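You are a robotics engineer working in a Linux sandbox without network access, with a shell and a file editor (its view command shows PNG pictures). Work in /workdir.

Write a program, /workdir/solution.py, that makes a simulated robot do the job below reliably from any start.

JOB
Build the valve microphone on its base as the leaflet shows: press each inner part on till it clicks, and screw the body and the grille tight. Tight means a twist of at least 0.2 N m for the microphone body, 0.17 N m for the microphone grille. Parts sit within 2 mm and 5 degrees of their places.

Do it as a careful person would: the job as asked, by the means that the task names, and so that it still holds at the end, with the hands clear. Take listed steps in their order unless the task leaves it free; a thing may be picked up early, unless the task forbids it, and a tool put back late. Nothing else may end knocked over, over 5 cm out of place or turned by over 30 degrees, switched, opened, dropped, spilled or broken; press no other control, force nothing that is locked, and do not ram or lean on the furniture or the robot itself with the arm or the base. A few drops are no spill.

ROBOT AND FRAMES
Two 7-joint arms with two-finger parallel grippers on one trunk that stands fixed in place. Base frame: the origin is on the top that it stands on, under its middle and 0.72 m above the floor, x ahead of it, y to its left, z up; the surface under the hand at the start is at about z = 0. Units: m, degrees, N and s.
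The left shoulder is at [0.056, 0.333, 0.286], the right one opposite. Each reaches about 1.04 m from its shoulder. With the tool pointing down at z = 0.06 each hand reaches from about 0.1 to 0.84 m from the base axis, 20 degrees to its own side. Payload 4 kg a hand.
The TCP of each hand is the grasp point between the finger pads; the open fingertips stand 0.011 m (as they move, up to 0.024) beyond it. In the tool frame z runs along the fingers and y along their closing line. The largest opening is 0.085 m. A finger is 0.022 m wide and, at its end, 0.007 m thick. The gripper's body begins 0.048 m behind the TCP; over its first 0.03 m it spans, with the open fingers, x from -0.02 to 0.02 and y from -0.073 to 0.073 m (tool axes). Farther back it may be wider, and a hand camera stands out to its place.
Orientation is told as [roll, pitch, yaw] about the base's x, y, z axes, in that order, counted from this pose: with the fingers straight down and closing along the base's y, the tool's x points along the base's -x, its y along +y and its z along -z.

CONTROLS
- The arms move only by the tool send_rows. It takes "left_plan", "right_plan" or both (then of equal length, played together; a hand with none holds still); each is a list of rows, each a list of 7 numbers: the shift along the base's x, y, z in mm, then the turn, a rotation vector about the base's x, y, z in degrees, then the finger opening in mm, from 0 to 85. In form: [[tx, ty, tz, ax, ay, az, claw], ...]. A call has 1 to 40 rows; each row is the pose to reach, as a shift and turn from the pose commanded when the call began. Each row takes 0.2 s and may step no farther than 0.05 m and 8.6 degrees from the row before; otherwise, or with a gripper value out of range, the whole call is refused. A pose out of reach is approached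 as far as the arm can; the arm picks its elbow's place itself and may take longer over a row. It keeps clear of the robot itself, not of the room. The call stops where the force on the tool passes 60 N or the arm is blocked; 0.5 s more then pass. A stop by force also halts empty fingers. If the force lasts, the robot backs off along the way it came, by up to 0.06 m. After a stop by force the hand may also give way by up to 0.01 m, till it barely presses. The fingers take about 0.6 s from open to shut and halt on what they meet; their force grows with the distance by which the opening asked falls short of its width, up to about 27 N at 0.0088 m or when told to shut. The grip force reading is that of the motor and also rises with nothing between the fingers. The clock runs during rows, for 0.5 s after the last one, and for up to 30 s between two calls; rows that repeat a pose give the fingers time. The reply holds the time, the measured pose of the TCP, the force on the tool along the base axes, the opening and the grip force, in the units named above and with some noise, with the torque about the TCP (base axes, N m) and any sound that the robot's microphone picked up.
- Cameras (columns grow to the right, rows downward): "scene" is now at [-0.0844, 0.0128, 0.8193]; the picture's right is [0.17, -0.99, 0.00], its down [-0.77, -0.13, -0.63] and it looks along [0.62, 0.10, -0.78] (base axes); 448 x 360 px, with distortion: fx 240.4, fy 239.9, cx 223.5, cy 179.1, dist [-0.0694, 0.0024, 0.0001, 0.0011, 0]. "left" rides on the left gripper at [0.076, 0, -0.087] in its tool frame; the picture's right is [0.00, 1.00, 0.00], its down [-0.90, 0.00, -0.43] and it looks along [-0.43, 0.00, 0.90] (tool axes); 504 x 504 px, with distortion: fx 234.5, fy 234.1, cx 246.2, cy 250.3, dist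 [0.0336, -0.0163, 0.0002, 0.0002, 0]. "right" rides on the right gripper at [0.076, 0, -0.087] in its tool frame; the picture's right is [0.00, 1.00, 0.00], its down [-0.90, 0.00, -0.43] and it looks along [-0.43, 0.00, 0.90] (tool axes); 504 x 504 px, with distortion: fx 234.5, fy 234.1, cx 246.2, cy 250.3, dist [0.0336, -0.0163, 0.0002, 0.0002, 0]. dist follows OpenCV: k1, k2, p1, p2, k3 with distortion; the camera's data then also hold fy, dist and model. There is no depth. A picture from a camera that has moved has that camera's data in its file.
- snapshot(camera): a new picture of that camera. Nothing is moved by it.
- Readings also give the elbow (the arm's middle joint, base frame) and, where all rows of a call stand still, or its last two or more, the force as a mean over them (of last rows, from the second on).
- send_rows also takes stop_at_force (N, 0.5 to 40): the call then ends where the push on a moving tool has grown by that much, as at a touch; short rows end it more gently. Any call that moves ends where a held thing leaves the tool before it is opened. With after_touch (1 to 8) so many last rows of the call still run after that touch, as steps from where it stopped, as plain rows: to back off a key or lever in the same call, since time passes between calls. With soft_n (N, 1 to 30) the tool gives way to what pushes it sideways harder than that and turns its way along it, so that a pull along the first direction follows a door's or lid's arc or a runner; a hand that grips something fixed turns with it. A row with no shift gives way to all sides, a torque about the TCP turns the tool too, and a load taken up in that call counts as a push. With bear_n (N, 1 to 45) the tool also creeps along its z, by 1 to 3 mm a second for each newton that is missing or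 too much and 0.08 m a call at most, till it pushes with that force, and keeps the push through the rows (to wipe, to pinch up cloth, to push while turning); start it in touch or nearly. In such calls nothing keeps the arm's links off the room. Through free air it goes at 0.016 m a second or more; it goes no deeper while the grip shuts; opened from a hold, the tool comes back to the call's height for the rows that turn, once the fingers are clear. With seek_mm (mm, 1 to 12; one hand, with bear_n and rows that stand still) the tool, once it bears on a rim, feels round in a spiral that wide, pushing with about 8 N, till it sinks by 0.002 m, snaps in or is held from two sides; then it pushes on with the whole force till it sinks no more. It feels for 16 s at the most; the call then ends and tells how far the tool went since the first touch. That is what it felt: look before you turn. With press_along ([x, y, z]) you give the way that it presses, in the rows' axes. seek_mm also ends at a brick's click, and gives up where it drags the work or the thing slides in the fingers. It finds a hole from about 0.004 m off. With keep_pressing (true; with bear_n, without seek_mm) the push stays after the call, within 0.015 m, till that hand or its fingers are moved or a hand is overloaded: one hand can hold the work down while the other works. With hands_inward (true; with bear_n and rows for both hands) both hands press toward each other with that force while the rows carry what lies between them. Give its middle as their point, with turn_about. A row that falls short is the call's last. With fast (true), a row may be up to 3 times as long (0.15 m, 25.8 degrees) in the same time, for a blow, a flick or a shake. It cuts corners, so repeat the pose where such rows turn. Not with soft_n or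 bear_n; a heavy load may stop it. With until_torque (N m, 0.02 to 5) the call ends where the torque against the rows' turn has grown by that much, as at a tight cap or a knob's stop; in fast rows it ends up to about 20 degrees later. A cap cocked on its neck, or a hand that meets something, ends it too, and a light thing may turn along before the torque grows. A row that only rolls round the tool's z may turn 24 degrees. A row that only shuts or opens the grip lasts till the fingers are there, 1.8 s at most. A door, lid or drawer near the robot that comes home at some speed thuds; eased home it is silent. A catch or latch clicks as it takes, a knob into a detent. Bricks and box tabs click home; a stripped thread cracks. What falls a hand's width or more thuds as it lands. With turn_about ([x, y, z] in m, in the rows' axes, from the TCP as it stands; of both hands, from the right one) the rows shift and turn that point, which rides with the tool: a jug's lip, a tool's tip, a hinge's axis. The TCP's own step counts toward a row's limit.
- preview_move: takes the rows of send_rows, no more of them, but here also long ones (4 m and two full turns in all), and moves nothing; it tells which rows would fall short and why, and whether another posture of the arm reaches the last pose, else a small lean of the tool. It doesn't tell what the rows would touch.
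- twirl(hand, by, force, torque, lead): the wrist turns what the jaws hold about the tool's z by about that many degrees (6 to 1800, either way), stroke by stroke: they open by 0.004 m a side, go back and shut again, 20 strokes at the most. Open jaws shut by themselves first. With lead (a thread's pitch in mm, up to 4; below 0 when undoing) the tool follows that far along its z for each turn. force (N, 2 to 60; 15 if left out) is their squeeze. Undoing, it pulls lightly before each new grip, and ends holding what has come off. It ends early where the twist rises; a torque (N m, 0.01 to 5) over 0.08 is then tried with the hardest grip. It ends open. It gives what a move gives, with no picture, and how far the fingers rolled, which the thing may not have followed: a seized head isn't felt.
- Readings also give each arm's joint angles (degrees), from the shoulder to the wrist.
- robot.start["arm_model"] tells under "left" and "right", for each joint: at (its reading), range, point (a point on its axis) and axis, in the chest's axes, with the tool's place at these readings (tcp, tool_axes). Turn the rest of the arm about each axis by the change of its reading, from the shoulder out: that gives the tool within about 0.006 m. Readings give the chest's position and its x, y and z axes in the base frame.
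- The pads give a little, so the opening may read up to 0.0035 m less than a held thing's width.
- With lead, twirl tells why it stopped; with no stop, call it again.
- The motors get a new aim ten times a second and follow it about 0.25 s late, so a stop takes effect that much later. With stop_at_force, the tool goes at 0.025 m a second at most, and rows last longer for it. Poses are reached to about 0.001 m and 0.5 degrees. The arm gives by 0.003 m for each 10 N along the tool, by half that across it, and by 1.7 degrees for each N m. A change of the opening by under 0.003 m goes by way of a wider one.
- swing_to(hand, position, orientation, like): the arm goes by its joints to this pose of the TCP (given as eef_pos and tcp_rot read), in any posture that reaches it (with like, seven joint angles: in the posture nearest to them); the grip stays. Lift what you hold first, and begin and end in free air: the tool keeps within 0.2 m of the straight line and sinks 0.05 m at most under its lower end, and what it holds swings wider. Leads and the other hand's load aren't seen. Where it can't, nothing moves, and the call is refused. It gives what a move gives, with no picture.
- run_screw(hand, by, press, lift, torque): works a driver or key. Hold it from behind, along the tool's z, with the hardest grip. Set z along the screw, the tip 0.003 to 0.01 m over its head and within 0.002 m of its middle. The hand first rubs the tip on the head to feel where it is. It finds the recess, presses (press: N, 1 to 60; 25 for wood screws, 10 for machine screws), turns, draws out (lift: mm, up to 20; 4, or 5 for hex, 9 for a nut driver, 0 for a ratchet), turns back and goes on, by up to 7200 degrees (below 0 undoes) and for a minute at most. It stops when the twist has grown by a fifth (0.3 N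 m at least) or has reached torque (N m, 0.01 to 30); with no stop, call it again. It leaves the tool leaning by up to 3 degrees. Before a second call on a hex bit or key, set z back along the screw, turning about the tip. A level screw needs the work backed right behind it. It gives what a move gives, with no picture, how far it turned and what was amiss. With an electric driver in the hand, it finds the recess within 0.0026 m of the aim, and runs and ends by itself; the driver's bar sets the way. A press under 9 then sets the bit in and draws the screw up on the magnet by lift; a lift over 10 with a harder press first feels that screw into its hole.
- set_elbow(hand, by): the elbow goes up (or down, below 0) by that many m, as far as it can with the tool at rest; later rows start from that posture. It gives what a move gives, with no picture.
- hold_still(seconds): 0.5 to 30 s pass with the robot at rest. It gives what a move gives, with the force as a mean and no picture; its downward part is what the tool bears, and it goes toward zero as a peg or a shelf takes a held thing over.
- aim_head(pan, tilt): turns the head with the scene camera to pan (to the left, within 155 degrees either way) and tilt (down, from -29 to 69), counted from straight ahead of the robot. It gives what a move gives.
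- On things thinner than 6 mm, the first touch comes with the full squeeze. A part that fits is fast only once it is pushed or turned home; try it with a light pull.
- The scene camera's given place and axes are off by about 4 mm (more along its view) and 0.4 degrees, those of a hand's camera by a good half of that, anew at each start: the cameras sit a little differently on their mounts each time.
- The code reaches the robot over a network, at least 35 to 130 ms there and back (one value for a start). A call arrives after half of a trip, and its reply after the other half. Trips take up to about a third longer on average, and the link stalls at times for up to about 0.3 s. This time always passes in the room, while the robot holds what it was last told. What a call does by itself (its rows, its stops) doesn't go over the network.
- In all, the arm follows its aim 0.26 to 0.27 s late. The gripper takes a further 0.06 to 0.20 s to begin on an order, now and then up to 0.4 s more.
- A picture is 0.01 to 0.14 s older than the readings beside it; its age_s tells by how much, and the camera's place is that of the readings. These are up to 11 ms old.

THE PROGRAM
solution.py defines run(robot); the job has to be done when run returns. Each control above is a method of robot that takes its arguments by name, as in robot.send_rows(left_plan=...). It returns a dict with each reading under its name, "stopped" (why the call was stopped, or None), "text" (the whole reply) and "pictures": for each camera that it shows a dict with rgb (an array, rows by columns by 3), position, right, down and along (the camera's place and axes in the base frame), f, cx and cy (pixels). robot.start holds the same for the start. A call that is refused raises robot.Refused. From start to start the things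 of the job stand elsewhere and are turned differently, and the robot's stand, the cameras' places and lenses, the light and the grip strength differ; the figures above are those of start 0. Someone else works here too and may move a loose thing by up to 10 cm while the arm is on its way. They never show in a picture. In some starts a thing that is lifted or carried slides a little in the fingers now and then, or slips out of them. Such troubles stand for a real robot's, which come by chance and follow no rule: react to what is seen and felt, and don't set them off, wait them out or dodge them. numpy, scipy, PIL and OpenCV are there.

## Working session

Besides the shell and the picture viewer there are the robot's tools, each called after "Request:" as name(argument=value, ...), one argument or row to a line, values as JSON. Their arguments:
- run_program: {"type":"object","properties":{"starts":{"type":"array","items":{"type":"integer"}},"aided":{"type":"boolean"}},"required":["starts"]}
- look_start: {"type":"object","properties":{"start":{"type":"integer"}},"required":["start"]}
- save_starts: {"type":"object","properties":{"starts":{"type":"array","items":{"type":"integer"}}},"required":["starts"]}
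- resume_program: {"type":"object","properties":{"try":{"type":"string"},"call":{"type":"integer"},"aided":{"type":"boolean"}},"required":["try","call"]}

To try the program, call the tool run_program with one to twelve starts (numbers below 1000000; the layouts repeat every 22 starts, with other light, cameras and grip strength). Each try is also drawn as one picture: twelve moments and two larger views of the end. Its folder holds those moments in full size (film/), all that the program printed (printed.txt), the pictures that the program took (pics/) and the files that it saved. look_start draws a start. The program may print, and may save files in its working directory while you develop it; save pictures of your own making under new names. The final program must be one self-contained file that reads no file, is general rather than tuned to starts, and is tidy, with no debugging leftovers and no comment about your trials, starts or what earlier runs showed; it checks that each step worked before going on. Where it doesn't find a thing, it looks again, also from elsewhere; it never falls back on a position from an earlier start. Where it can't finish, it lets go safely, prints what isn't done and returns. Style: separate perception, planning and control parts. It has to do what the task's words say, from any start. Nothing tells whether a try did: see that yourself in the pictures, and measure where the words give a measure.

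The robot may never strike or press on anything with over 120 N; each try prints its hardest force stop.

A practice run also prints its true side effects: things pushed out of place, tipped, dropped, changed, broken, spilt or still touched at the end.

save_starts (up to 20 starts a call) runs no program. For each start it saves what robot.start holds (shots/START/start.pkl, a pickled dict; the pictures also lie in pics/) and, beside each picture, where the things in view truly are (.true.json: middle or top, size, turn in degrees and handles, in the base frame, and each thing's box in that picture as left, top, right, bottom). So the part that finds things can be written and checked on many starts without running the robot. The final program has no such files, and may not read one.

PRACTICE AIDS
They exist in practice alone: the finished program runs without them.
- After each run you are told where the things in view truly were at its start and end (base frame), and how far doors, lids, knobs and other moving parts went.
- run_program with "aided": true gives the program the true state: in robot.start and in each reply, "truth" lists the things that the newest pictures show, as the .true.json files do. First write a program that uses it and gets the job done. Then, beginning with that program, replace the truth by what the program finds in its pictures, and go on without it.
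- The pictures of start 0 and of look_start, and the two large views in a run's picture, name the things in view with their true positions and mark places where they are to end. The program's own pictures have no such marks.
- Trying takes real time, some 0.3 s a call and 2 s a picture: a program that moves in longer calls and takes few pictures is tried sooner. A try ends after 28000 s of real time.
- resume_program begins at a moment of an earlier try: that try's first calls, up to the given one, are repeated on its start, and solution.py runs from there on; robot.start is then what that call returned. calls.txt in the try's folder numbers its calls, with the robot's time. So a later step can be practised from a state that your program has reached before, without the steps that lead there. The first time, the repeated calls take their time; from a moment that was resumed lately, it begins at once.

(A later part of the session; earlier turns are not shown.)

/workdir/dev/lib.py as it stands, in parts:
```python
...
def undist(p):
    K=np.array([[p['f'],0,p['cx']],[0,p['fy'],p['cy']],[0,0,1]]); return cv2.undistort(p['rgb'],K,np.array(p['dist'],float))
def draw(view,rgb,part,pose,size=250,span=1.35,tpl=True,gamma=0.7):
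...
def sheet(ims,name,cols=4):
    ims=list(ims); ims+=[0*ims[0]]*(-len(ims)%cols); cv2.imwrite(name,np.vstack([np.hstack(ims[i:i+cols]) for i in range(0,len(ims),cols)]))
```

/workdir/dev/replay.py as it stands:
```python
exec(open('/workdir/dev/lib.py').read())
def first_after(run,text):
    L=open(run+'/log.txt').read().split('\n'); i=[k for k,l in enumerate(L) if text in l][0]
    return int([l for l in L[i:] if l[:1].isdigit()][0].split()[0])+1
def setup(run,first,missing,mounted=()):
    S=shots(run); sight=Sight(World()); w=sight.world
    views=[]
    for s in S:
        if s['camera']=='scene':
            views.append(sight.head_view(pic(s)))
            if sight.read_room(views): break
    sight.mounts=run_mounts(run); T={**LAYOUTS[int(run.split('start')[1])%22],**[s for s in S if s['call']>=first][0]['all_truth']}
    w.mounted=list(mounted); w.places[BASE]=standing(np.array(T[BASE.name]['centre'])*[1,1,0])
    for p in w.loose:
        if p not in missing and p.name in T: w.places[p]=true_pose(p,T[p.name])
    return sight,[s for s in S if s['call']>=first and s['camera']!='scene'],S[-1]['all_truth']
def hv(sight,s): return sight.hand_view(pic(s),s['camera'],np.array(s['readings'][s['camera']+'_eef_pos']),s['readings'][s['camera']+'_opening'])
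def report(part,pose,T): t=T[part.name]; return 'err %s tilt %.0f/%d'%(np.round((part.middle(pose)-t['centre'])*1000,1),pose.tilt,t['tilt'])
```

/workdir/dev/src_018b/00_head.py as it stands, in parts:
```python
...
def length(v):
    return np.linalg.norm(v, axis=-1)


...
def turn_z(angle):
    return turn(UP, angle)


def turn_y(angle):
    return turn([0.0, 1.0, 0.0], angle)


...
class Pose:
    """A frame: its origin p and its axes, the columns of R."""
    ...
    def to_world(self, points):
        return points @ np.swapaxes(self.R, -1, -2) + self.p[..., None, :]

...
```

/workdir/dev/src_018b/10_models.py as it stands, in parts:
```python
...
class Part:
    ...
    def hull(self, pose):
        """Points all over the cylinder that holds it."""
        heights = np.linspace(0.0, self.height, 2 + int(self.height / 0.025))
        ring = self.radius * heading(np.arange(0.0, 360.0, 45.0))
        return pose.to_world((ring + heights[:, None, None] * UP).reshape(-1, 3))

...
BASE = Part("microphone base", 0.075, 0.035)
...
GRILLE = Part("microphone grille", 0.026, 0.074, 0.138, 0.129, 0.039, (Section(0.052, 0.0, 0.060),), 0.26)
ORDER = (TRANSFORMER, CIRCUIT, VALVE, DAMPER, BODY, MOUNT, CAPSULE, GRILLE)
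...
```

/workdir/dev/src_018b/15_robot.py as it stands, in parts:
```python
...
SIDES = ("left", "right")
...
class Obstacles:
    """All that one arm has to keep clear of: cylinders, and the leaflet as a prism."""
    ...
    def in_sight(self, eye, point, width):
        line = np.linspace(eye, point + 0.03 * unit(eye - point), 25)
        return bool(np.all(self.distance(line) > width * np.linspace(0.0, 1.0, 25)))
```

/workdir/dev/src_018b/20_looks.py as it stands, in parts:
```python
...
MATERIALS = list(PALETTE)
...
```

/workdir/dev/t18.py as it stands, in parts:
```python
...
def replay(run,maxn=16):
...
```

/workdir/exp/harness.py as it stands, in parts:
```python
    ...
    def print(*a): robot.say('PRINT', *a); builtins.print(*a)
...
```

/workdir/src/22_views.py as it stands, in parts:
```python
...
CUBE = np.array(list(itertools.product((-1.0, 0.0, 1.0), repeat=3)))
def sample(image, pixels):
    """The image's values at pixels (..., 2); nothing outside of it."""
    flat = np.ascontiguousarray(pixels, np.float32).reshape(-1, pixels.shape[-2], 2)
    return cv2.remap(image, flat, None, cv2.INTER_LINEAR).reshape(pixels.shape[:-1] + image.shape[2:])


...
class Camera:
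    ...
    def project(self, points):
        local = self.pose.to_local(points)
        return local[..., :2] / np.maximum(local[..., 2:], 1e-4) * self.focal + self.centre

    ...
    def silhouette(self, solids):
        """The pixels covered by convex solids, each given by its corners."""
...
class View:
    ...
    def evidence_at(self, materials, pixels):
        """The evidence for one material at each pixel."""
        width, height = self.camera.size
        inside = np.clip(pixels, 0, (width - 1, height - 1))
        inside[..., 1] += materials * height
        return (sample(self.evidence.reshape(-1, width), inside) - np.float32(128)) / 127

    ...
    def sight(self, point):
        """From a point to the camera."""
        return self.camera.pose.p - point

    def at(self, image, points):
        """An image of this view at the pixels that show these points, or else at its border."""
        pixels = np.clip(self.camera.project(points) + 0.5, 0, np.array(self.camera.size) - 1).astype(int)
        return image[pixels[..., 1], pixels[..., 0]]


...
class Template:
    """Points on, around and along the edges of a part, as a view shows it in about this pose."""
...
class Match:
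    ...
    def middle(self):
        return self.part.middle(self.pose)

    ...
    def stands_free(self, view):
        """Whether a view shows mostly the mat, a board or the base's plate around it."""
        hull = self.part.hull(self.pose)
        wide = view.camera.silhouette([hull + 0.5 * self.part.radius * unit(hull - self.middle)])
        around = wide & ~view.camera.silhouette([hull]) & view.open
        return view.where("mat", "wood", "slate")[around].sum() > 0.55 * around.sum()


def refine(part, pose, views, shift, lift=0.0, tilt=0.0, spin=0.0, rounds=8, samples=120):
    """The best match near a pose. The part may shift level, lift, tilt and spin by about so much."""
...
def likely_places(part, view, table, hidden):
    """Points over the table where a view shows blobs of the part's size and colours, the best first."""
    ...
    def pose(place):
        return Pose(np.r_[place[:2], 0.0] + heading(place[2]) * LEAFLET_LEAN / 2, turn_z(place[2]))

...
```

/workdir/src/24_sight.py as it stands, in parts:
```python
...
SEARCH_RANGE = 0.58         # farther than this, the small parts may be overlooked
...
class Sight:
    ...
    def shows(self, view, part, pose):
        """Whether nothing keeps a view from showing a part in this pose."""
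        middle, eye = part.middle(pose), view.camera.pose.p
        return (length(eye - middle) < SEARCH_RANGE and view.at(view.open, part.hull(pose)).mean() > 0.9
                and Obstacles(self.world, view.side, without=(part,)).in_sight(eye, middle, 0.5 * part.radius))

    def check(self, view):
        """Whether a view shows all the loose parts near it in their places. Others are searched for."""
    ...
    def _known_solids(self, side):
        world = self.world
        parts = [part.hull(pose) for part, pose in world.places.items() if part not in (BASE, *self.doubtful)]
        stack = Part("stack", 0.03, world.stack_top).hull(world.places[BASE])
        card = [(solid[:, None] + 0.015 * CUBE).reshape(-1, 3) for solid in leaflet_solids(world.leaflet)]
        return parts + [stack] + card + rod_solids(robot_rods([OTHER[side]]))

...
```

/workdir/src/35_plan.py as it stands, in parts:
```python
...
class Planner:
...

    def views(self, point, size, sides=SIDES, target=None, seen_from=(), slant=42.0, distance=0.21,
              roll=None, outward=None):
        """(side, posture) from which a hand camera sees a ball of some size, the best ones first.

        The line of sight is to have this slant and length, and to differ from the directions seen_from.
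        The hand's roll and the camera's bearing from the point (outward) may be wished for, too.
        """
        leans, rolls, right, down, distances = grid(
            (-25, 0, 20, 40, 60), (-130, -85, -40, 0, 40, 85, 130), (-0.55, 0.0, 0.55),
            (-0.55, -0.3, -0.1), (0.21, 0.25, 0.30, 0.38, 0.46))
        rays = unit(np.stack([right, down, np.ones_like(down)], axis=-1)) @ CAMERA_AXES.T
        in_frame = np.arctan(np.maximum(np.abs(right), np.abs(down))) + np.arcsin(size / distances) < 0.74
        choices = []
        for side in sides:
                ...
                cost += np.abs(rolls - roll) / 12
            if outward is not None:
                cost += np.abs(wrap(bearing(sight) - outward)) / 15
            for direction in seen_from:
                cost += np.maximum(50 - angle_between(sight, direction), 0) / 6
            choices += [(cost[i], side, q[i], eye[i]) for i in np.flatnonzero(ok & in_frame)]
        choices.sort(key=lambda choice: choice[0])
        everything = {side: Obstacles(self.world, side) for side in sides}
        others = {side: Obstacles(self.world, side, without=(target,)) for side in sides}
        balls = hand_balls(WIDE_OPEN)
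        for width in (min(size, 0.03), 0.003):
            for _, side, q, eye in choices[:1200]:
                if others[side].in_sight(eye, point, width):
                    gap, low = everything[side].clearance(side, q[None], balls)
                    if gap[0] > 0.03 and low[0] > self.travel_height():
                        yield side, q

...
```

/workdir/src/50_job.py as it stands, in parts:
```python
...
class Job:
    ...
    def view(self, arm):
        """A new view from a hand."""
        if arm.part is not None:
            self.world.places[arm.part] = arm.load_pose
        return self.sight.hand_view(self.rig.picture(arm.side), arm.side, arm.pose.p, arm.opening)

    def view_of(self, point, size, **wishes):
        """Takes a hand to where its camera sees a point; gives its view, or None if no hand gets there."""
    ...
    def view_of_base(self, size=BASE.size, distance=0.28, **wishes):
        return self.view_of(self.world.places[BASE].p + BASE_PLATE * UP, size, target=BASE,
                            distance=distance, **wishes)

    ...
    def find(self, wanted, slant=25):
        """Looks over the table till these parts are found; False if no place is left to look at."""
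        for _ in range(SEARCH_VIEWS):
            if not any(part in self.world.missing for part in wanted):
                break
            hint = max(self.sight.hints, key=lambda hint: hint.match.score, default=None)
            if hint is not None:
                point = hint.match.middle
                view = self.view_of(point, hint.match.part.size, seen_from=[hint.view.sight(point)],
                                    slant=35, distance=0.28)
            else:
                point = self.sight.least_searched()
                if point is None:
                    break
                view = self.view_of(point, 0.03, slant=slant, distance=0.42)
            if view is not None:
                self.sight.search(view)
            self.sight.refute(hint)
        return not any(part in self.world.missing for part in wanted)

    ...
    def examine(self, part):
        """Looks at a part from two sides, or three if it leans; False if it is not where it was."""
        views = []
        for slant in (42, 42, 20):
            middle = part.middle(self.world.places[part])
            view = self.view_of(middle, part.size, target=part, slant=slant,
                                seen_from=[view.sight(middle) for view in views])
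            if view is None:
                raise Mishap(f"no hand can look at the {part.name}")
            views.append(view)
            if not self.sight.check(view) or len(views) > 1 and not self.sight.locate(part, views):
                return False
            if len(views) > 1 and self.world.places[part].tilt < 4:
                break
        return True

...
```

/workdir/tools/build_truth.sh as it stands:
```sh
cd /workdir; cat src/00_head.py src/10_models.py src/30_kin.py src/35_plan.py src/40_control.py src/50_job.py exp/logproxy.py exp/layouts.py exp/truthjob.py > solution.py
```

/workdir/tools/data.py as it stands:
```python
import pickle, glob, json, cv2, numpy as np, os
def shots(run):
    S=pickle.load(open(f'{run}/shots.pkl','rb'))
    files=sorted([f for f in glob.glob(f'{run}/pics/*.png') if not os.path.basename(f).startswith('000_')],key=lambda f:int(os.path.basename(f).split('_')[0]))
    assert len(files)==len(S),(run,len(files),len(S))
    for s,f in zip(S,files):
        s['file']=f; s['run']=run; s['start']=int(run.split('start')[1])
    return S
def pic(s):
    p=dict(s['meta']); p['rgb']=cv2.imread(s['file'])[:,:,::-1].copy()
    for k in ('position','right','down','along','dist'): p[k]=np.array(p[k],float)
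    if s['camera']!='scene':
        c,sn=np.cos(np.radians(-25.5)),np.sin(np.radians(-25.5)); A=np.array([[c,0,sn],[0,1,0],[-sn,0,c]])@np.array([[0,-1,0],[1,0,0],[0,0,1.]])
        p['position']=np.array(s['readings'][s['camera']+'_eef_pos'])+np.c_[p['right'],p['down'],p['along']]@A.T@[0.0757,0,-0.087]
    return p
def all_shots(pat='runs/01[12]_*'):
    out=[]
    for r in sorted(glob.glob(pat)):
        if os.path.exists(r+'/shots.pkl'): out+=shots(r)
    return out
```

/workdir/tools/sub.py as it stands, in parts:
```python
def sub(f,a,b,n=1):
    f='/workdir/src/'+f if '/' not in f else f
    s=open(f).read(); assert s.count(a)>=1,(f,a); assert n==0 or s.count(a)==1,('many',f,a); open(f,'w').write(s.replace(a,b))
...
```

```bash
cd /workdir && cat dev/lib.py dev/t26.py dev/t36.py; nproc
```

```text
import os; os.environ['OPENBLAS_NUM_THREADS']='1'
import sys, os, pickle, time, glob; sys.path.insert(0,'/workdir/tools'); os.chdir('/workdir')
from data import *; from mont import mont
for _f in sorted(glob.glob('/workdir/src/*.py')): exec(compile(open(_f).read(),_f,'exec'))
cv2.setNumThreads(1)
np.set_printoptions(precision=2,suppress=True,linewidth=200)
ALL=(BASE,)+ORDER; BYNAME={p.name:p for p in ALL}; EYE=Pose(np.zeros(3),np.eye(3))
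def true_pose(part, t):
    c = np.array(t['centre'], float)
    if t['tilt'] < 3:
        return Pose(np.r_[c[:2], 0.009 if t['foot_top_z'][0] > 0.005 else 0.0], turn_z(float(t['yaw'])))
    R = turn_z(float(t['yaw'])) @ turn_y(float(t['tilt']))
    return Pose(c - R[:, 2] * part.height / 2, R)
def true_leaflet(T):
    t=T.get('microphone leaflet')
    if t is None: return None
    R = turn_z(t['yaw'] - 90.0); return Pose(np.r_[t['centre'][:2], 0] + R[:, 0] * LEAFLET_DEPTH / 2, R)
def undist(p):
    K=np.array([[p['f'],0,p['cx']],[0,p['fy'],p['cy']],[0,0,1]]); return cv2.undistort(p['rgb'],K,np.array(p['dist'],float))
def draw(view,rgb,part,pose,size=250,span=1.35,tpl=True,gamma=0.7):
    cam=view.camera; c=part.middle(pose); uv=cam.project(c); d=cam.pose.to_local(c)[2]
    r=cam.focal[0]*np.hypot(part.radius,part.height/2)*span/d*(length(c-cam.pose.p)/d)**0.7; k=size/2/r
    M=np.array([[k,0,size/2-uv[0]*k],[0,k,size/2-uv[1]*k]])
    im=cv2.warpAffine(np.ascontiguousarray(rgb[:,:,::-1]),M,(size,size),flags=cv2.INTER_CUBIC)
    im=(255*(im/255.)**gamma).astype(np.uint8)
    if tpl:
        t=Template(part,pose,view)
        for u in cam.project(pose.to_world(t.points[:t.count]))@M[:,:2].T+M[:,2]: cv2.circle(im,(int(u[0]*16),int(u[1]*16)),14,(0,255,255),-1,cv2.LINE_AA,4)
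    return im
def calibrated():
    mounts,inst=pickle.load(open('dev/ba.pkl','rb'))
    def mount(s):
        x=mounts.get((s['run'],s['camera']),np.zeros(7)); return Pose(x[:3],Rotation.from_rotvec(x[3:6]).as_matrix())
    def place(s,part):
        tp=true_pose(part,s['all_truth'][part.name]); k=(s['run'],part.name,tuple(np.round(tp.p[:2],2)))
        return Pose(*inst[k]) if k in inst and tp.tilt<3 else None
    return mount,place
def tool_of(s,side):
    r=s['readings']; return Pose(np.array(r[side+'_eef_pos'],float),Rotation.from_euler('xyz',r[side+'_tcp_rot'],degrees=True).as_matrix()@TOOL_DOWN)
def mkview(s,mount=None,mats=None):
    p=pic(s); pose=Pose(p["position"],Sight._axes(p))@(mount or EYE); return View(p,s["camera"],pose,covers_of(s),[] if mats is None else mats)
def covers_of(s):
    if s['camera']!='scene': return [tool_of(s,s['camera']).to_world(c) for c in gripper_solids(s['readings'][s['camera']+'_opening'])]
    rods=[]
    for side in SIDES:
        tool=tool_of(s,side); elbow=np.array(s['readings'][side+'_elbow']); wrist=tool.backed(WRIST_TO_TCP).p
        rods+=[(SHOULDER[side]*[1,1,0],SHOULDER[side],0.06),(SHOULDER[side],elbow,0.075),(elbow,wrist,0.075),(wrist,tool.p,0.09)]
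    return [(np.linspace(a,b,6)[:,None]+r*unit(CUBE)).reshape(-1,3) for a,b,r in rods]
LAYOUTS=pickle.load(open('exp/layouts.pkl','rb'))
def survey_shots():
    out=[]
    for run in sorted(glob.glob('runs/010_*')):
        if not os.path.exists(run+'/survey.pkl'): continue
        log,T=pickle.load(open(run+'/survey.pkl','rb')); files=sorted(f for f in glob.glob(run+'/pics/*.png') if '/000_' not in f); st=int(run.split('start')[1])
        for (cam,p,h,qs),f in zip(log,files):
            r={}
            for side in SIDES:
                e,w,t=forward(side,qs[side])
                if side==cam: t=Pose(h[0],h[1])
                r.update({side+'_eef_pos':t.p,side+'_tcp_rot':Rotation.from_matrix(t.R@TOOL_DOWN).as_euler('xyz',degrees=True),side+'_elbow':e,side+'_opening':0.085})
            out.append(dict(camera=cam,meta={k:v for k,v in p.items() if k!='rgb'},all_truth={**LAYOUTS[st%22],**T},tag='scene' if cam=='scene' else 'survey',readings=r,file=f,run=run,start=st))
    return out
import re
def run_mounts(run):
    log=open(run+'/log.txt').read(); out={}
    for side in SIDES:
        m=re.search(r'calibrated %s True (\[.*?\]) (\[.*?\])'%side,log)
        out[side]=Pose(np.array(eval(m[1]))/1000,Rotation.from_rotvec(eval(m[2]),degrees=True).as_matrix()) if m else EYE
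    return out
def by_call(run): return {s['call']:s for s in shots(run)}
def sheet(ims,name,cols=4):
    ims=list(ims); ims+=[0*ims[0]]*(-len(ims)%cols); cv2.imwrite(name,np.vstack([np.hstack(ims[i:i+cols]) for i in range(0,len(ims),cols)]))
exec(open('/workdir/dev/lib.py').read())
import multiprocessing as mp
G=pickle.load(open('dev/caps.pkl','rb'))
def one(g):
    run,M,ss=g; V=[mkview(s,M[s['camera']]) for s in ss]; t=ss[0]['all_truth'][CAPSULE.name]; c=np.array(t['centre'])
    up=match_upright(CAPSULE,c+[.002,.002,0],V[:2],0.005,(0.0,BOARD_TOP)); m=match_any_way(CAPSULE,c+[.002,-.002,0],V[:2],0.005,0.0)
    b=m if m.pose.tilt>5 and m.score>up.score else up
    hd=wrap(np.degrees(np.arctan2(b.pose.axis[1],b.pose.axis[0]))-t['yaw']+90) if t['tilt']>45 else (np.degrees(np.arctan2(b.pose.R[1,0],b.pose.R[0,0]))-t['yaw']+90)%180-90
    return f"{run[-3:]}/{ss[0]['call']} t{t['tilt']} up {up.score:.2f} any {m.score:.2f} t{m.pose.tilt:.0f} e{length(b.middle-c)*1000:.1f} h{hd:.0f}"
with mp.Pool(2) as P: r=P.map(one,[g for i,g in enumerate(G) if g[2][0]['all_truth'][CAPSULE.name]['tilt']<45 or i%3==0])
for i in range(0,len(r),3): print(' | '.join(r[i:i+3]))
exec(open('/workdir/dev/lib.py').read())
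def crops(run,name,first,n=6,size=220,span=1.6):
    part=[p for p in ALL if name in p.name][0]; M=run_mounts(run); out=[]
    for s in shots(run):
        t=[x for x in s['truth'] or [] if x['name']==part.name]
        if s['call']<first or not t or s['camera']=='scene': continue
        c=np.array(t[0]['centre']); d=length(np.array(s['meta']['position'])-c); out.append((d,s,t[0]))
    out.sort(key=lambda x:x[0]); ims=[]
    for d,s,t in out[:n*2:2]:
        v=mkview(s,M[s['camera']]); pose=Pose(np.array(t['centre'])-part.height/2*UP,np.eye(3))
        im=draw(v,undist(pic(s)),part,pose,size,span,tpl=False); cv2.putText(im,'%d d%.2f t%d y%d z%.3f'%(s['call'],d,t['tilt'],t['yaw'],t['centre'][2]),(2,12),0,0.4,(0,255,255)); ims.append(im)
    return ims+[0*ims[0]]*(n-len(ims))
def first_after(run,text):
    L=open(run+'/log.txt').read().split('\n'); i=[k for k,l in enumerate(L) if text in l][0]
    return int([l for l in L[i:] if l[:1].isdigit()][0].split()[0])+1
if __name__=='__main__':
    ims=[]
    for r,n,t in (('162','grille','TESTDROP microphone grille'),('159','microphone valve','TESTDROP microphone valve'),('165','board','TESTDROP round'),('163','transformer','TESTDROP')):
        run='runs/021_start'+r; ims+=crops(run,n,first_after(run,t),span=1.6 if n=='grille' else 2.2)
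    sheet(ims,'view/drops.png',6)
2
```

```bash
cd /workdir && cp -r src dev/src_021 && cat > /tmp/e1.py <<'EOF'
exec(open('/workdir/tools/sub.py').read())
sub('24_sight.py','''        middle, eye = part.middle(pose), view.camera.pose.p
        return (length(eye - middle) < SEARCH_RANGE and view.at(view.open, part.hull(pose)).mean() > 0.9
                and Obstacles(self.world, view.side, without=(part,)).in_sight(eye, middle, 0.5 * part.radius))
''','''        middle, eye = part.middle(pose), view.camera.pose.p
        others = Obstacles(self.world, view.side, without=(part, *self.doubtful))
        return (length(eye - middle) < SEARCH_RANGE and view.at(view.open, part.hull(pose)).mean() > 0.9
                and others.in_sight(eye, middle, 0.5 * part.radius))
''')
sub('35_plan.py','''    def views(self, point, size, sides=SIDES, target=None, seen_from=(), slant=42.0, distance=0.21,''','''    def views(self, point, size, sides=SIDES, targets=(), seen_from=(), slant=42.0, distance=0.21,''')
sub('35_plan.py','''        The line of sight is to have this slant and length, and to differ from the directions seen_from.
''','''        The line of sight is to have this slant and length, to differ from the directions seen_from,
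        and to meet nothing but the targets.
''')
sub('35_plan.py','without=(target,))','without=targets)')
sub('50_job.py','size, target=BASE,','size, targets=(BASE,),')
sub('50_job.py','part.size, target=part, slant=slant,','part.size, targets=(part,), slant=slant,')
sub('50_job.py','''                view = self.view_of(point, hint.match.part.size, seen_from=[hint.view.sight(point)],
                                    slant=35, distance=0.28)''','''                view = self.view_of(point, hint.match.part.size, targets=tuple(self.sight.doubtful),
                                    seen_from=[hint.view.sight(point)], slant=35, distance=0.28)''')
EOF
python3 /tmp/e1.py; grep -n "target" src/*.py exp/harness.py; grep -n "hint\|searched" runs/021_start156/log.txt | head -30; python3 dev/t36.py
```

```text
src/22_views.py:129:        targets = middle + np.stack(grid(steps, steps), axis=-1) @ frame_along(middle - eye)[:, :2].T
src/22_views.py:130:        rays = unit(targets - eye)
src/22_views.py:147:        self.points = np.float32(np.concatenate([rims, eye + depth[inside, None] * rays[inside], targets[around]]))
src/35_plan.py:147:    def views(self, point, size, sides=SIDES, targets=(), seen_from=(), slant=42.0, distance=0.21,
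src/35_plan.py:152:        and to meet nothing but the targets.
src/35_plan.py:177:        others = {side: Obstacles(self.world, side, without=targets) for side in sides}
src/50_job.py:72:        return self.view_of(self.world.places[BASE].p + BASE_PLATE * UP, size, targets=(BASE,),
src/50_job.py:112:                view = self.view_of(point, hint.match.part.size, targets=tuple(self.sight.doubtful),
src/50_job.py:136:            view = self.view_of(middle, part.size, targets=(part,), slant=slant,
14:# searched 12.1s missing ['transformer', 'board', 'valve', 'damper', 'body', 'mount', 'capsule', 'grille'] hints [('body', 0.66), ('grille', 0.74), ('grille', 0.56), ('mount', 0.62), ('valve', 0.99)] unsearched 412
15:# searched 2.8s missing ['transformer', 'board', 'valve', 'damper', 'body', 'mount', 'capsule', 'grille'] hints [('body', 0.66), ('grille', 0.74), ('grille', 0.56), ('mount', 0.62), ('valve', 0.99)] unsearched 400
16:# searched 8.1s missing ['transformer', 'board', 'valve', 'damper', 'body', 'mount', 'capsule', 'grille'] hints [('body', 0.66), ('grille', 0.74), ('grille', 0.56), ('mount', 0.62), ('valve', 0.99), ('body', 0.59)] unsearched 391
27:# searched 6.7s missing ['transformer', 'board', 'valve', 'damper', 'body', 'mount', 'capsule', 'grille'] hints [('body', 0.66), ('grille', 0.74), ('grille', 0.56), ('mount', 0.62), ('valve', 0.99), ('body', 0.59)] unsearched 385
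28:# searched 3.5s missing ['transformer', 'board', 'valve', 'damper', 'body', 'mount', 'capsule', 'grille'] hints [('body', 0.66), ('grille', 0.74), ('grille', 0.56), ('mount', 0.62), ('valve', 0.99), ('body', 0.59), ('mount', 0.98)] unsearched 378
29:# searched 6.1s missing ['transformer', 'board', 'valve', 'damper', 'body', 'mount', 'capsule', 'grille'] hints [('body', 0.66), ('grille', 0.74), ('grille', 0.56), ('mount', 0.62), ('valve', 0.99), ('body', 0.59), ('mount', 0.98), ('board', 0.55)] unsearched 377
34:#   hint valve 0.99 FOUND err=[0.2, -0.2, -0.5] tilt 0/0
35:# searched 7.1s missing ['transformer', 'board', 'damper', 'body', 'mount', 'capsule', 'grille'] hints [('body', 0.66), ('grille', 0.74), ('grille', 0.56), ('mount', 0.62), ('body', 0.59), ('mount', 0.98), ('board', 0.55), ('damper', 0.82), ('board', 1.16)] unsearched 338
38:#   hint board 1.16 FOUND err=[0.1, 0.3, 0.0] tilt 0/0
39:#   hint damper 0.82 FOUND err=[-0.5, 0.2, 0.5] tilt 18/19?
40:# searched 3.5s missing ['transformer', 'body', 'mount', 'capsule', 'grille'] hints [('body', 0.66), ('grille', 0.74), ('grille', 0.56), ('mount', 0.62), ('body', 0.59), ('mount', 0.98), ('transformer', 0.9)] unsearched 298
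43:#   hint mount 0.98 FOUND err=[0.2, -0.1, -0.5] tilt 0/0
44:#   hint grille 0.74 FOUND err=[-237.7, -131.7, 9.0] tilt 0/0?
45:# searched 1.9s missing ['transformer', 'body', 'capsule'] hints [('body', 0.66), ('transformer', 0.9), ('body', 1.03), ('capsule', 1.03)] unsearched 278
48:# searched 0.0s missing ['transformer', 'body', 'capsule'] hints [('body', 0.66), ('transformer', 0.9), ('body', 1.03), ('capsule', 1.03)] unsearched 258
51:#   hint capsule 1.03 FOUND err=[0.1, 0.1, -0.0] tilt 0/0
52:# searched 1.2s missing ['transformer', 'body'] hints [('body', 0.66), ('transformer', 0.9)] unsearched 245
55:#   hint transformer 0.9 FOUND err=[0.6, -0.1, -0.5] tilt 0/0
56:# searched 0.3s missing ['body'] hints [('body', 0.66)] unsearched 242
59:# searched 0.1s missing ['body'] hints [('body', 0.66), ('body', 0.95)] unsearched 242
64:# searched 0.0s missing ['body'] hints [('body', 0.95)] unsearched 217
68:# searched 0.1s missing ['body'] hints [('body', 0.92)] unsearched 199
72:# searched 0.0s missing ['body'] hints [('body', 0.92)] unsearched 196
75:# searched 0.0s missing ['body'] hints [] unsearched 148
79:# searched 0.0s missing ['body'] hints [] unsearched 133
83:# searched 0.0s missing ['body'] hints [] unsearched 115
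86:# searched 1.4s missing ['body'] hints [('body', 0.66)] unsearched 82
89:#   hint body 0.66 refuted err=[1.6, -29.5, -31.3] tilt 90/0
90:# searched 1.4s missing ['body'] hints [('body', 1.04)] unsearched 82
93:# searched 0.0s missing ['body'] hints [('body', 1.04)] unsearched 81
```

View /workdir/view/drops.png

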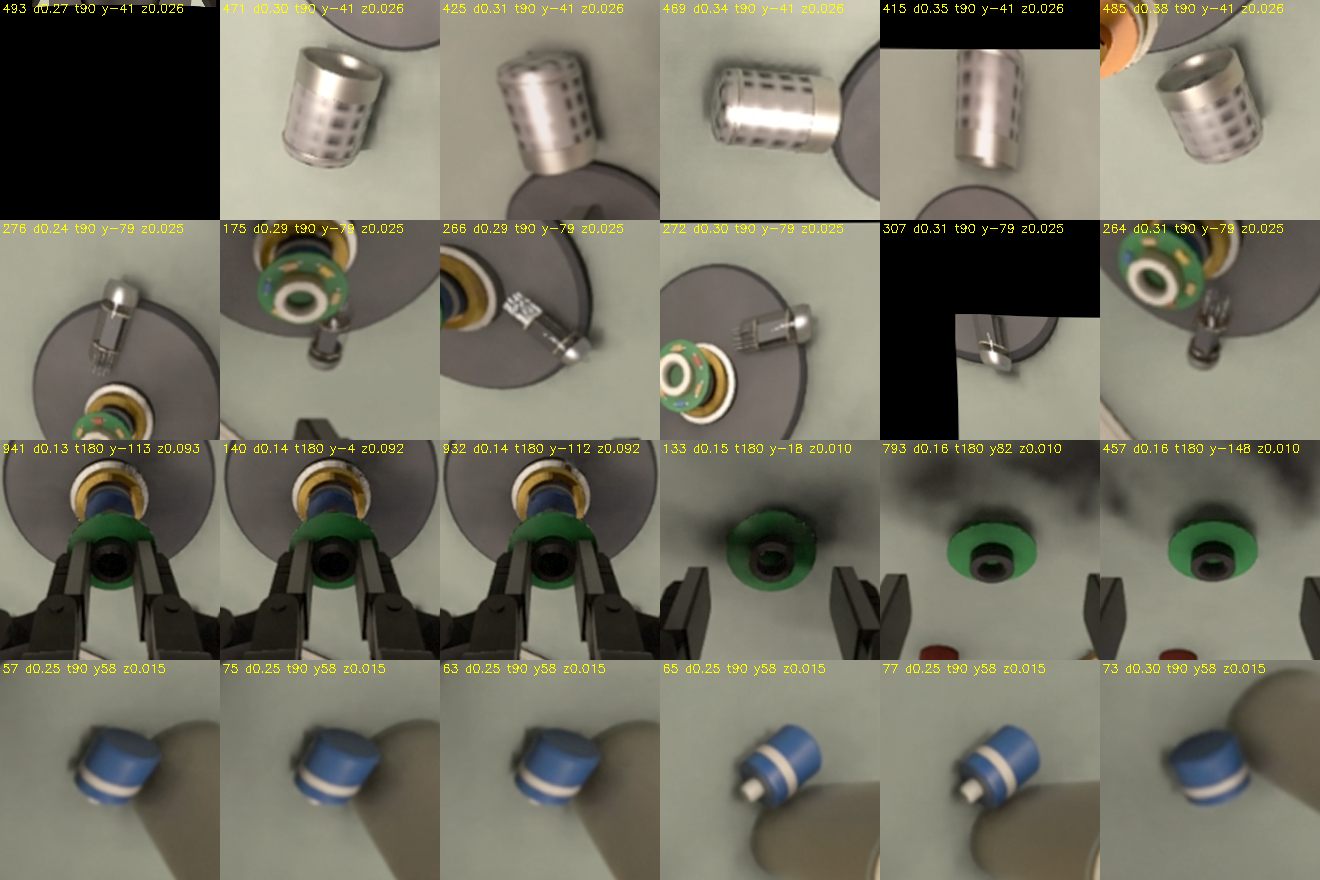

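```bash
cd /workdir && cat > dev/t38.py <<'EOF'
exec(open('/workdir/dev/replay.py').read())
run='runs/021_start162'; first=first_after(run,'TESTDROP microphone grille')
sight,S,T=setup(run,first,[GRILLE],ORDER[:7]); w=sight.world; t=T[GRILLE.name]; print(t); c=np.array(t['centre'])
import collections
V=[]
for s in S:
    if not any(x['name']==GRILLE.name and x['tilt']>45 for x in s['truth']): continue
    v=hv(sight,s)
    if length(v.sight(c))<0.6 and v.at(v.open,c[None]+0.03*CUBE).mean()>0.9: V.append((s,v))
print(len(V))
ims=[]; data=collections.defaultdict(list)
for s,v in V:
    best=max((refine(GRILLE,Pose(c-R[:,2]*GRILLE.height/2,R),[v],0.002,0.001,3) for R in [turn_z(float(t['yaw']+k))@turn_y(90.) for k in (-90,)]),key=lambda m:m.score)
    R=turn_z(float(t['yaw']-90))@turn_y(90.); pose=Pose(c-R[:,2]*GRILLE.height/2,R)
    hidden=v.camera.silhouette(sight._known_solids(v.side)); pl=likely_places(GRILLE,v,w.table,hidden)[:4]
    tp=Template(GRILLE,pose,v); P=tp.points[tp.count:][tp.weights>0]; lab=v.at(v.labels,pose.to_world(P))
    for z,l in zip(P[:,2],lab): data['band' if z<0.019 else 'wall'].append(l)
    print(s['call'],'d%.2f'%length(v.sight(c)),'score %.2f'%best.score,'err %.1f'%(1000*length(best.middle-c)),'places',np.round(length((pl-c)[:,:2]),2),'free',best.stands_free(v))
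    if len(ims)<12: ims.append(draw(v,undist(pic(s)),GRILLE,best.pose,220,1.4))
for k,l in data.items(): print(k,[(MATERIALS[i] if i>=0 else '?',round(n/len(l),2)) for i,n in collections.Counter(l).most_common(6)])
sheet(ims,'view/g162.png',6)
EOF
python3 dev/t38.py
```

```text
{'name': 'microphone grille', 'centre': [0.508, 0.143, 0.026], 'size': [0.052, 0.052, 0.074], 'yaw': -41.0, 'tilt': 90, 'foot_top_z': [-0.008, 0.06]}
12
415 d0.36 score 0.38 err 8.4 places [0.   0.16] free True
417 d0.31 score 0.32 err 4.1 places [0.] free True
419 d0.42 score 0.40 err 2.7 places [0.   0.11] free True
423 d0.43 score 0.43 err 3.7 places [0.01] free True
425 d0.31 score 0.37 err 5.6 places [0.   0.14] free True
427 d0.42 score 0.51 err 3.2 places [0.   0.14] free True
435 d0.53 score 0.56 err 2.4 places [0.] free True
469 d0.34 score 0.40 err 6.1 places [0.] free True
471 d0.29 score 0.59 err 3.3 places [0.   0.14] free True
475 d0.39 score 0.63 err 3.5 places [0.] free True
479 d0.37 score 0.74 err 4.1 places [0.01 0.27] free True
485 d0.37 score 0.65 err 4.6 places [0.   0.73 0.63 0.11] free True
wall [('steel', 0.47), ('paper', 0.22), ('mat', 0.2), ('slate', 0.05), ('dark', 0.04), ('white', 0.01)]
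band [('mat', 0.4), ('steel', 0.32), ('paper', 0.18), ('slate', 0.05), ('?', 0.03), ('dark', 0.02)]
```

View /workdir/view/g162.png

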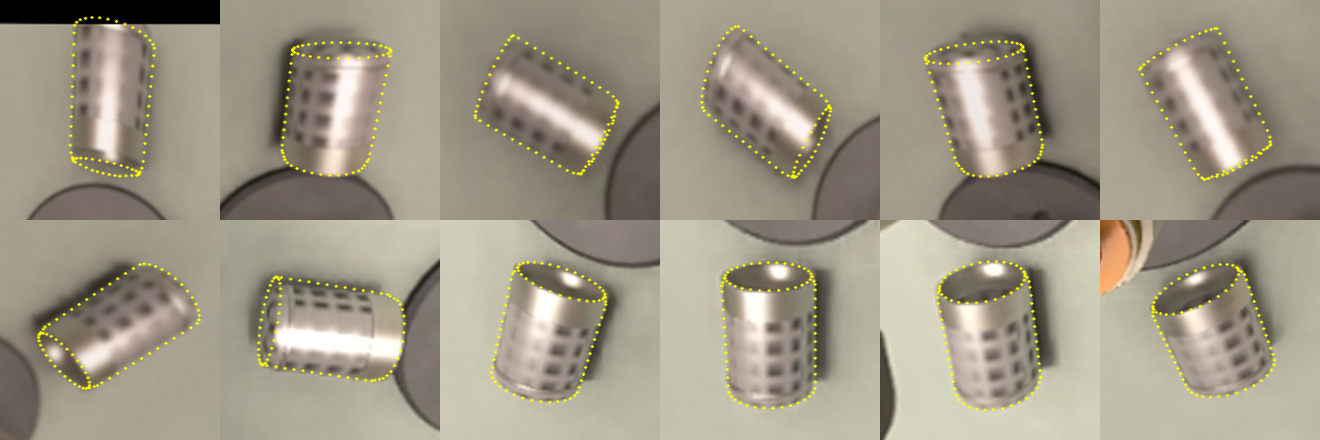

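```bash
cd /workdir && cat > dev/t39.py <<'EOF'
exec(open('/workdir/dev/t38.py').read().split("ims=[]")[0])
R=turn_z(float(t['yaw']-90))@turn_y(90.); pose=Pose(c-R[:,2]*GRILLE.height/2,R)
for s,v in V:
    tp=Template(GRILLE,pose,v); P=tp.points[tp.count:][tp.weights>0]; px=v.camera.project(pose.to_world(P))
    col=np.stack([sample(p,px[None])[0] for p in v.colours],1); out=[]
    for name,m in (('band',(P[:,2]<0.018)&(P[:,2]>0.001)),('wall',P[:,2]>0.021)):
        ev={k:round(float(v.evidence_at(np.full(m.sum(),MATERIALS.index(k)),px[m][None]).mean()),2) for k in ('steel','mesh','beige','paper')}
        out.append('%s %s sd %s %s'%(name,np.round(col[m].mean(0)*100),np.round(col[m].std(0)*100),list(ev.values())))
    print(s['call'],' | '.join(out))
EOF
python3 dev/t39.py
```

```text
{'name': 'microphone grille', 'centre': [0.508, 0.143, 0.026], 'size': [0.052, 0.052, 0.074], 'yaw': -41.0, 'tilt': 90, 'foot_top_z': [-0.008, 0.06]}
12
415 band [-15.   5.   3.] sd [26.  4.  3.] [0.38, -0.05, -0.54, 0.14] | wall [-11.   7.   5.] sd [37.  4.  5.] [0.67, -0.19, -0.78, 0.09]
417 band [-12.   6.   5.] sd [39.  3.  4.] [0.62, -0.11, -0.91, 0.04] | wall [-12.   7.   5.] sd [43.  4.  4.] [0.66, -0.23, -0.79, 0.1]
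419 band [-29.   6.   4.] sd [28.  3.  3.] [0.47, 0.08, -0.92, 0.04] | wall [-23.   7.   4.] sd [40.  3.  4.] [0.6, -0.02, -0.75, -0.02]
423 band [-18.   6.   4.] sd [24.  3.  3.] [0.5, -0.03, -0.92, 0.13] | wall [-14.   7.   5.] sd [40.  3.  5.] [0.72, -0.13, -0.72, 0.07]
425 band [-13.   6.   5.] sd [43.  4.  4.] [0.64, -0.12, -0.88, 0.04] | wall [-13.   7.   5.] sd [50.  4.  5.] [0.73, -0.14, -0.75, 0.16]
427 band [-19.   6.   4.] sd [28.  3.  3.] [0.38, -0.07, -0.92, 0.0] | wall [-12.   6.   5.] sd [40.  4.  5.] [0.64, -0.13, -0.76, 0.03]
435 band [-27.   6.   3.] sd [23.  3.  3.] [0.42, 0.08, -0.9, 0.14] | wall [-20.   7.   4.] sd [37.  3.  4.] [0.61, -0.06, -0.76, -0.03]
469 band [-32.   5.   5.] sd [40.  4.  4.] [0.58, 0.14, -0.87, -0.08] | wall [-19.   6.   5.] sd [41.  4.  5.] [0.64, -0.07, -0.73, -0.04]
471 band [-20.   6.   3.] sd [24.  4.  3.] [0.36, -0.09, -0.86, 0.13] | wall [-16.   7.   5.] sd [35.  4.  4.] [0.7, -0.2, -0.79, 0.13]
475 band [-26.   6.   3.] sd [24.  4.  3.] [0.32, -0.01, -0.91, 0.06] | wall [-26.   7.   4.] sd [37.  4.  4.] [0.65, -0.06, -0.77, 0.11]
479 band [-28.   5.   3.] sd [24.  4.  2.] [0.11, -0.06, -0.91, -0.07] | wall [-34.   8.   3.] sd [31.  3.  4.] [0.59, -0.02, -0.74, 0.06]
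485 band [-25.   6.   3.] sd [22.  4.  3.] [0.27, -0.02, -0.87, 0.07] | wall [-26.   9.   3.] sd [29.  3.  5.] [0.75, -0.07, -0.62, 0.33]
```

```bash
cd /workdir && sed -i "s/t\['yaw'\]-90/t['yaw']+90/; s/for k in (-90,)/for k in (90,)/" dev/t38.py dev/t39.py && python3 dev/t39.py && python3 dev/t38.py
```

```text
{'name': 'microphone grille', 'centre': [0.508, 0.143, 0.026], 'size': [0.052, 0.052, 0.074], 'yaw': -41.0, 'tilt': 90, 'foot_top_z': [-0.008, 0.06]}
12
415 band [-7.  6.  2.] sd [43.  4.  6.] [0.54, 0.03, -0.31, 0.17] | wall [-13.   8.   6.] sd [33.  3.  3.] [0.73, -0.27, -0.9, 0.09]
417 band [-17.   7.  -0.] sd [39.  4.  3.] [0.41, 0.17, -0.28, 0.55] | wall [-11.   6.   6.] sd [47.  4.  4.] [0.67, -0.27, -0.94, -0.09]
419 band [-22.   6.   1.] sd [42.  3.  5.] [0.56, 0.23, -0.33, 0.31] | wall [-24.   7.   5.] sd [37.  3.  3.] [0.68, -0.08, -0.93, -0.04]
423 band [-13.   6.   2.] sd [45.  4.  6.] [0.62, 0.12, -0.25, 0.25] | wall [-15.   7.   6.] sd [34.  3.  3.] [0.74, -0.26, -0.94, 0.05]
425 band [-12.   8.  -0.] sd [35.  3.  3.] [0.43, 0.1, -0.32, 0.64] | wall [-8.  6.  6.] sd [46.  4.  4.] [0.77, -0.25, -0.92, 0.02]
427 band [-10.   6.   2.] sd [39.  4.  6.] [0.54, 0.1, -0.33, 0.29] | wall [-12.   7.   6.] sd [38.  3.  3.] [0.73, -0.19, -0.93, 0.0]
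435 band [-10.   5.   1.] sd [41.  4.  6.] [0.58, 0.11, -0.35, 0.08] | wall [-25.   7.   5.] sd [33.  3.  3.] [0.63, -0.12, -0.94, -0.03]
469 band [-11.   6.   1.] sd [32.  4.  6.] [0.38, 0.09, -0.3, 0.25] | wall [-18.   6.   6.] sd [39.  4.  4.] [0.75, -0.14, -0.9, -0.04]
471 band [-17.   5.   1.] sd [38.  5.  5.] [0.44, 0.15, -0.45, 0.18] | wall [-20.   8.   6.] sd [31.  3.  3.] [0.73, -0.3, -0.95, 0.08]
475 band [-20.   6.   1.] sd [39.  4.  6.] [0.57, 0.21, -0.39, 0.17] | wall [-31.   8.   5.] sd [32.  3.  3.] [0.71, -0.13, -0.94, 0.1]
479 band [-29.   7.  -0.] sd [29.  4.  3.] [0.41, 0.32, -0.34, 0.4] | wall [-37.   8.   5.] sd [27.  3.  3.] [0.67, -0.14, -0.95, -0.08]
485 band [-25.   9.  -1.] sd [33.  4.  5.] [0.59, 0.19, -0.18, 0.57] | wall [-28.   9.   5.] sd [25.  3.  3.] [0.75, -0.21, -0.91, 0.15]
{'name': 'microphone grille', 'centre': [0.508, 0.143, 0.026], 'size': [0.052, 0.052, 0.074], 'yaw': -41.0, 'tilt': 90, 'foot_top_z': [-0.008, 0.06]}
12
415 d0.36 score 0.39 err 1.6 places [0.   0.16] free True
417 d0.31 score 0.41 err 1.4 places [0.] free True
419 d0.42 score 0.48 err 3.4 places [0.   0.11] free True
423 d0.43 score 0.40 err 3.2 places [0.01] free True
425 d0.31 score 0.44 err 0.3 places [0.   0.14] free True
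427 d0.42 score 0.50 err 5.7 places [0.   0.14] free True
435 d0.53 score 0.58 err 4.9 places [0.] free True
469 d0.34 score 0.43 err 1.1 places [0.] free True
471 d0.29 score 0.71 err 1.1 places [0.   0.14] free True
475 d0.39 score 0.69 err 0.8 places [0.] free True
479 d0.37 score 0.79 err 1.0 places [0.01 0.27] free True
485 d0.37 score 0.76 err 0.8 places [0.   0.73 0.63 0.11] free True
wall [('steel', 0.56), ('mat', 0.2), ('paper', 0.11), ('slate', 0.07), ('dark', 0.05), ('?', 0.0)]
band [('paper', 0.51), ('mat', 0.23), ('steel', 0.13), ('anode', 0.08), ('white', 0.02), ('beige', 0.01)]
```

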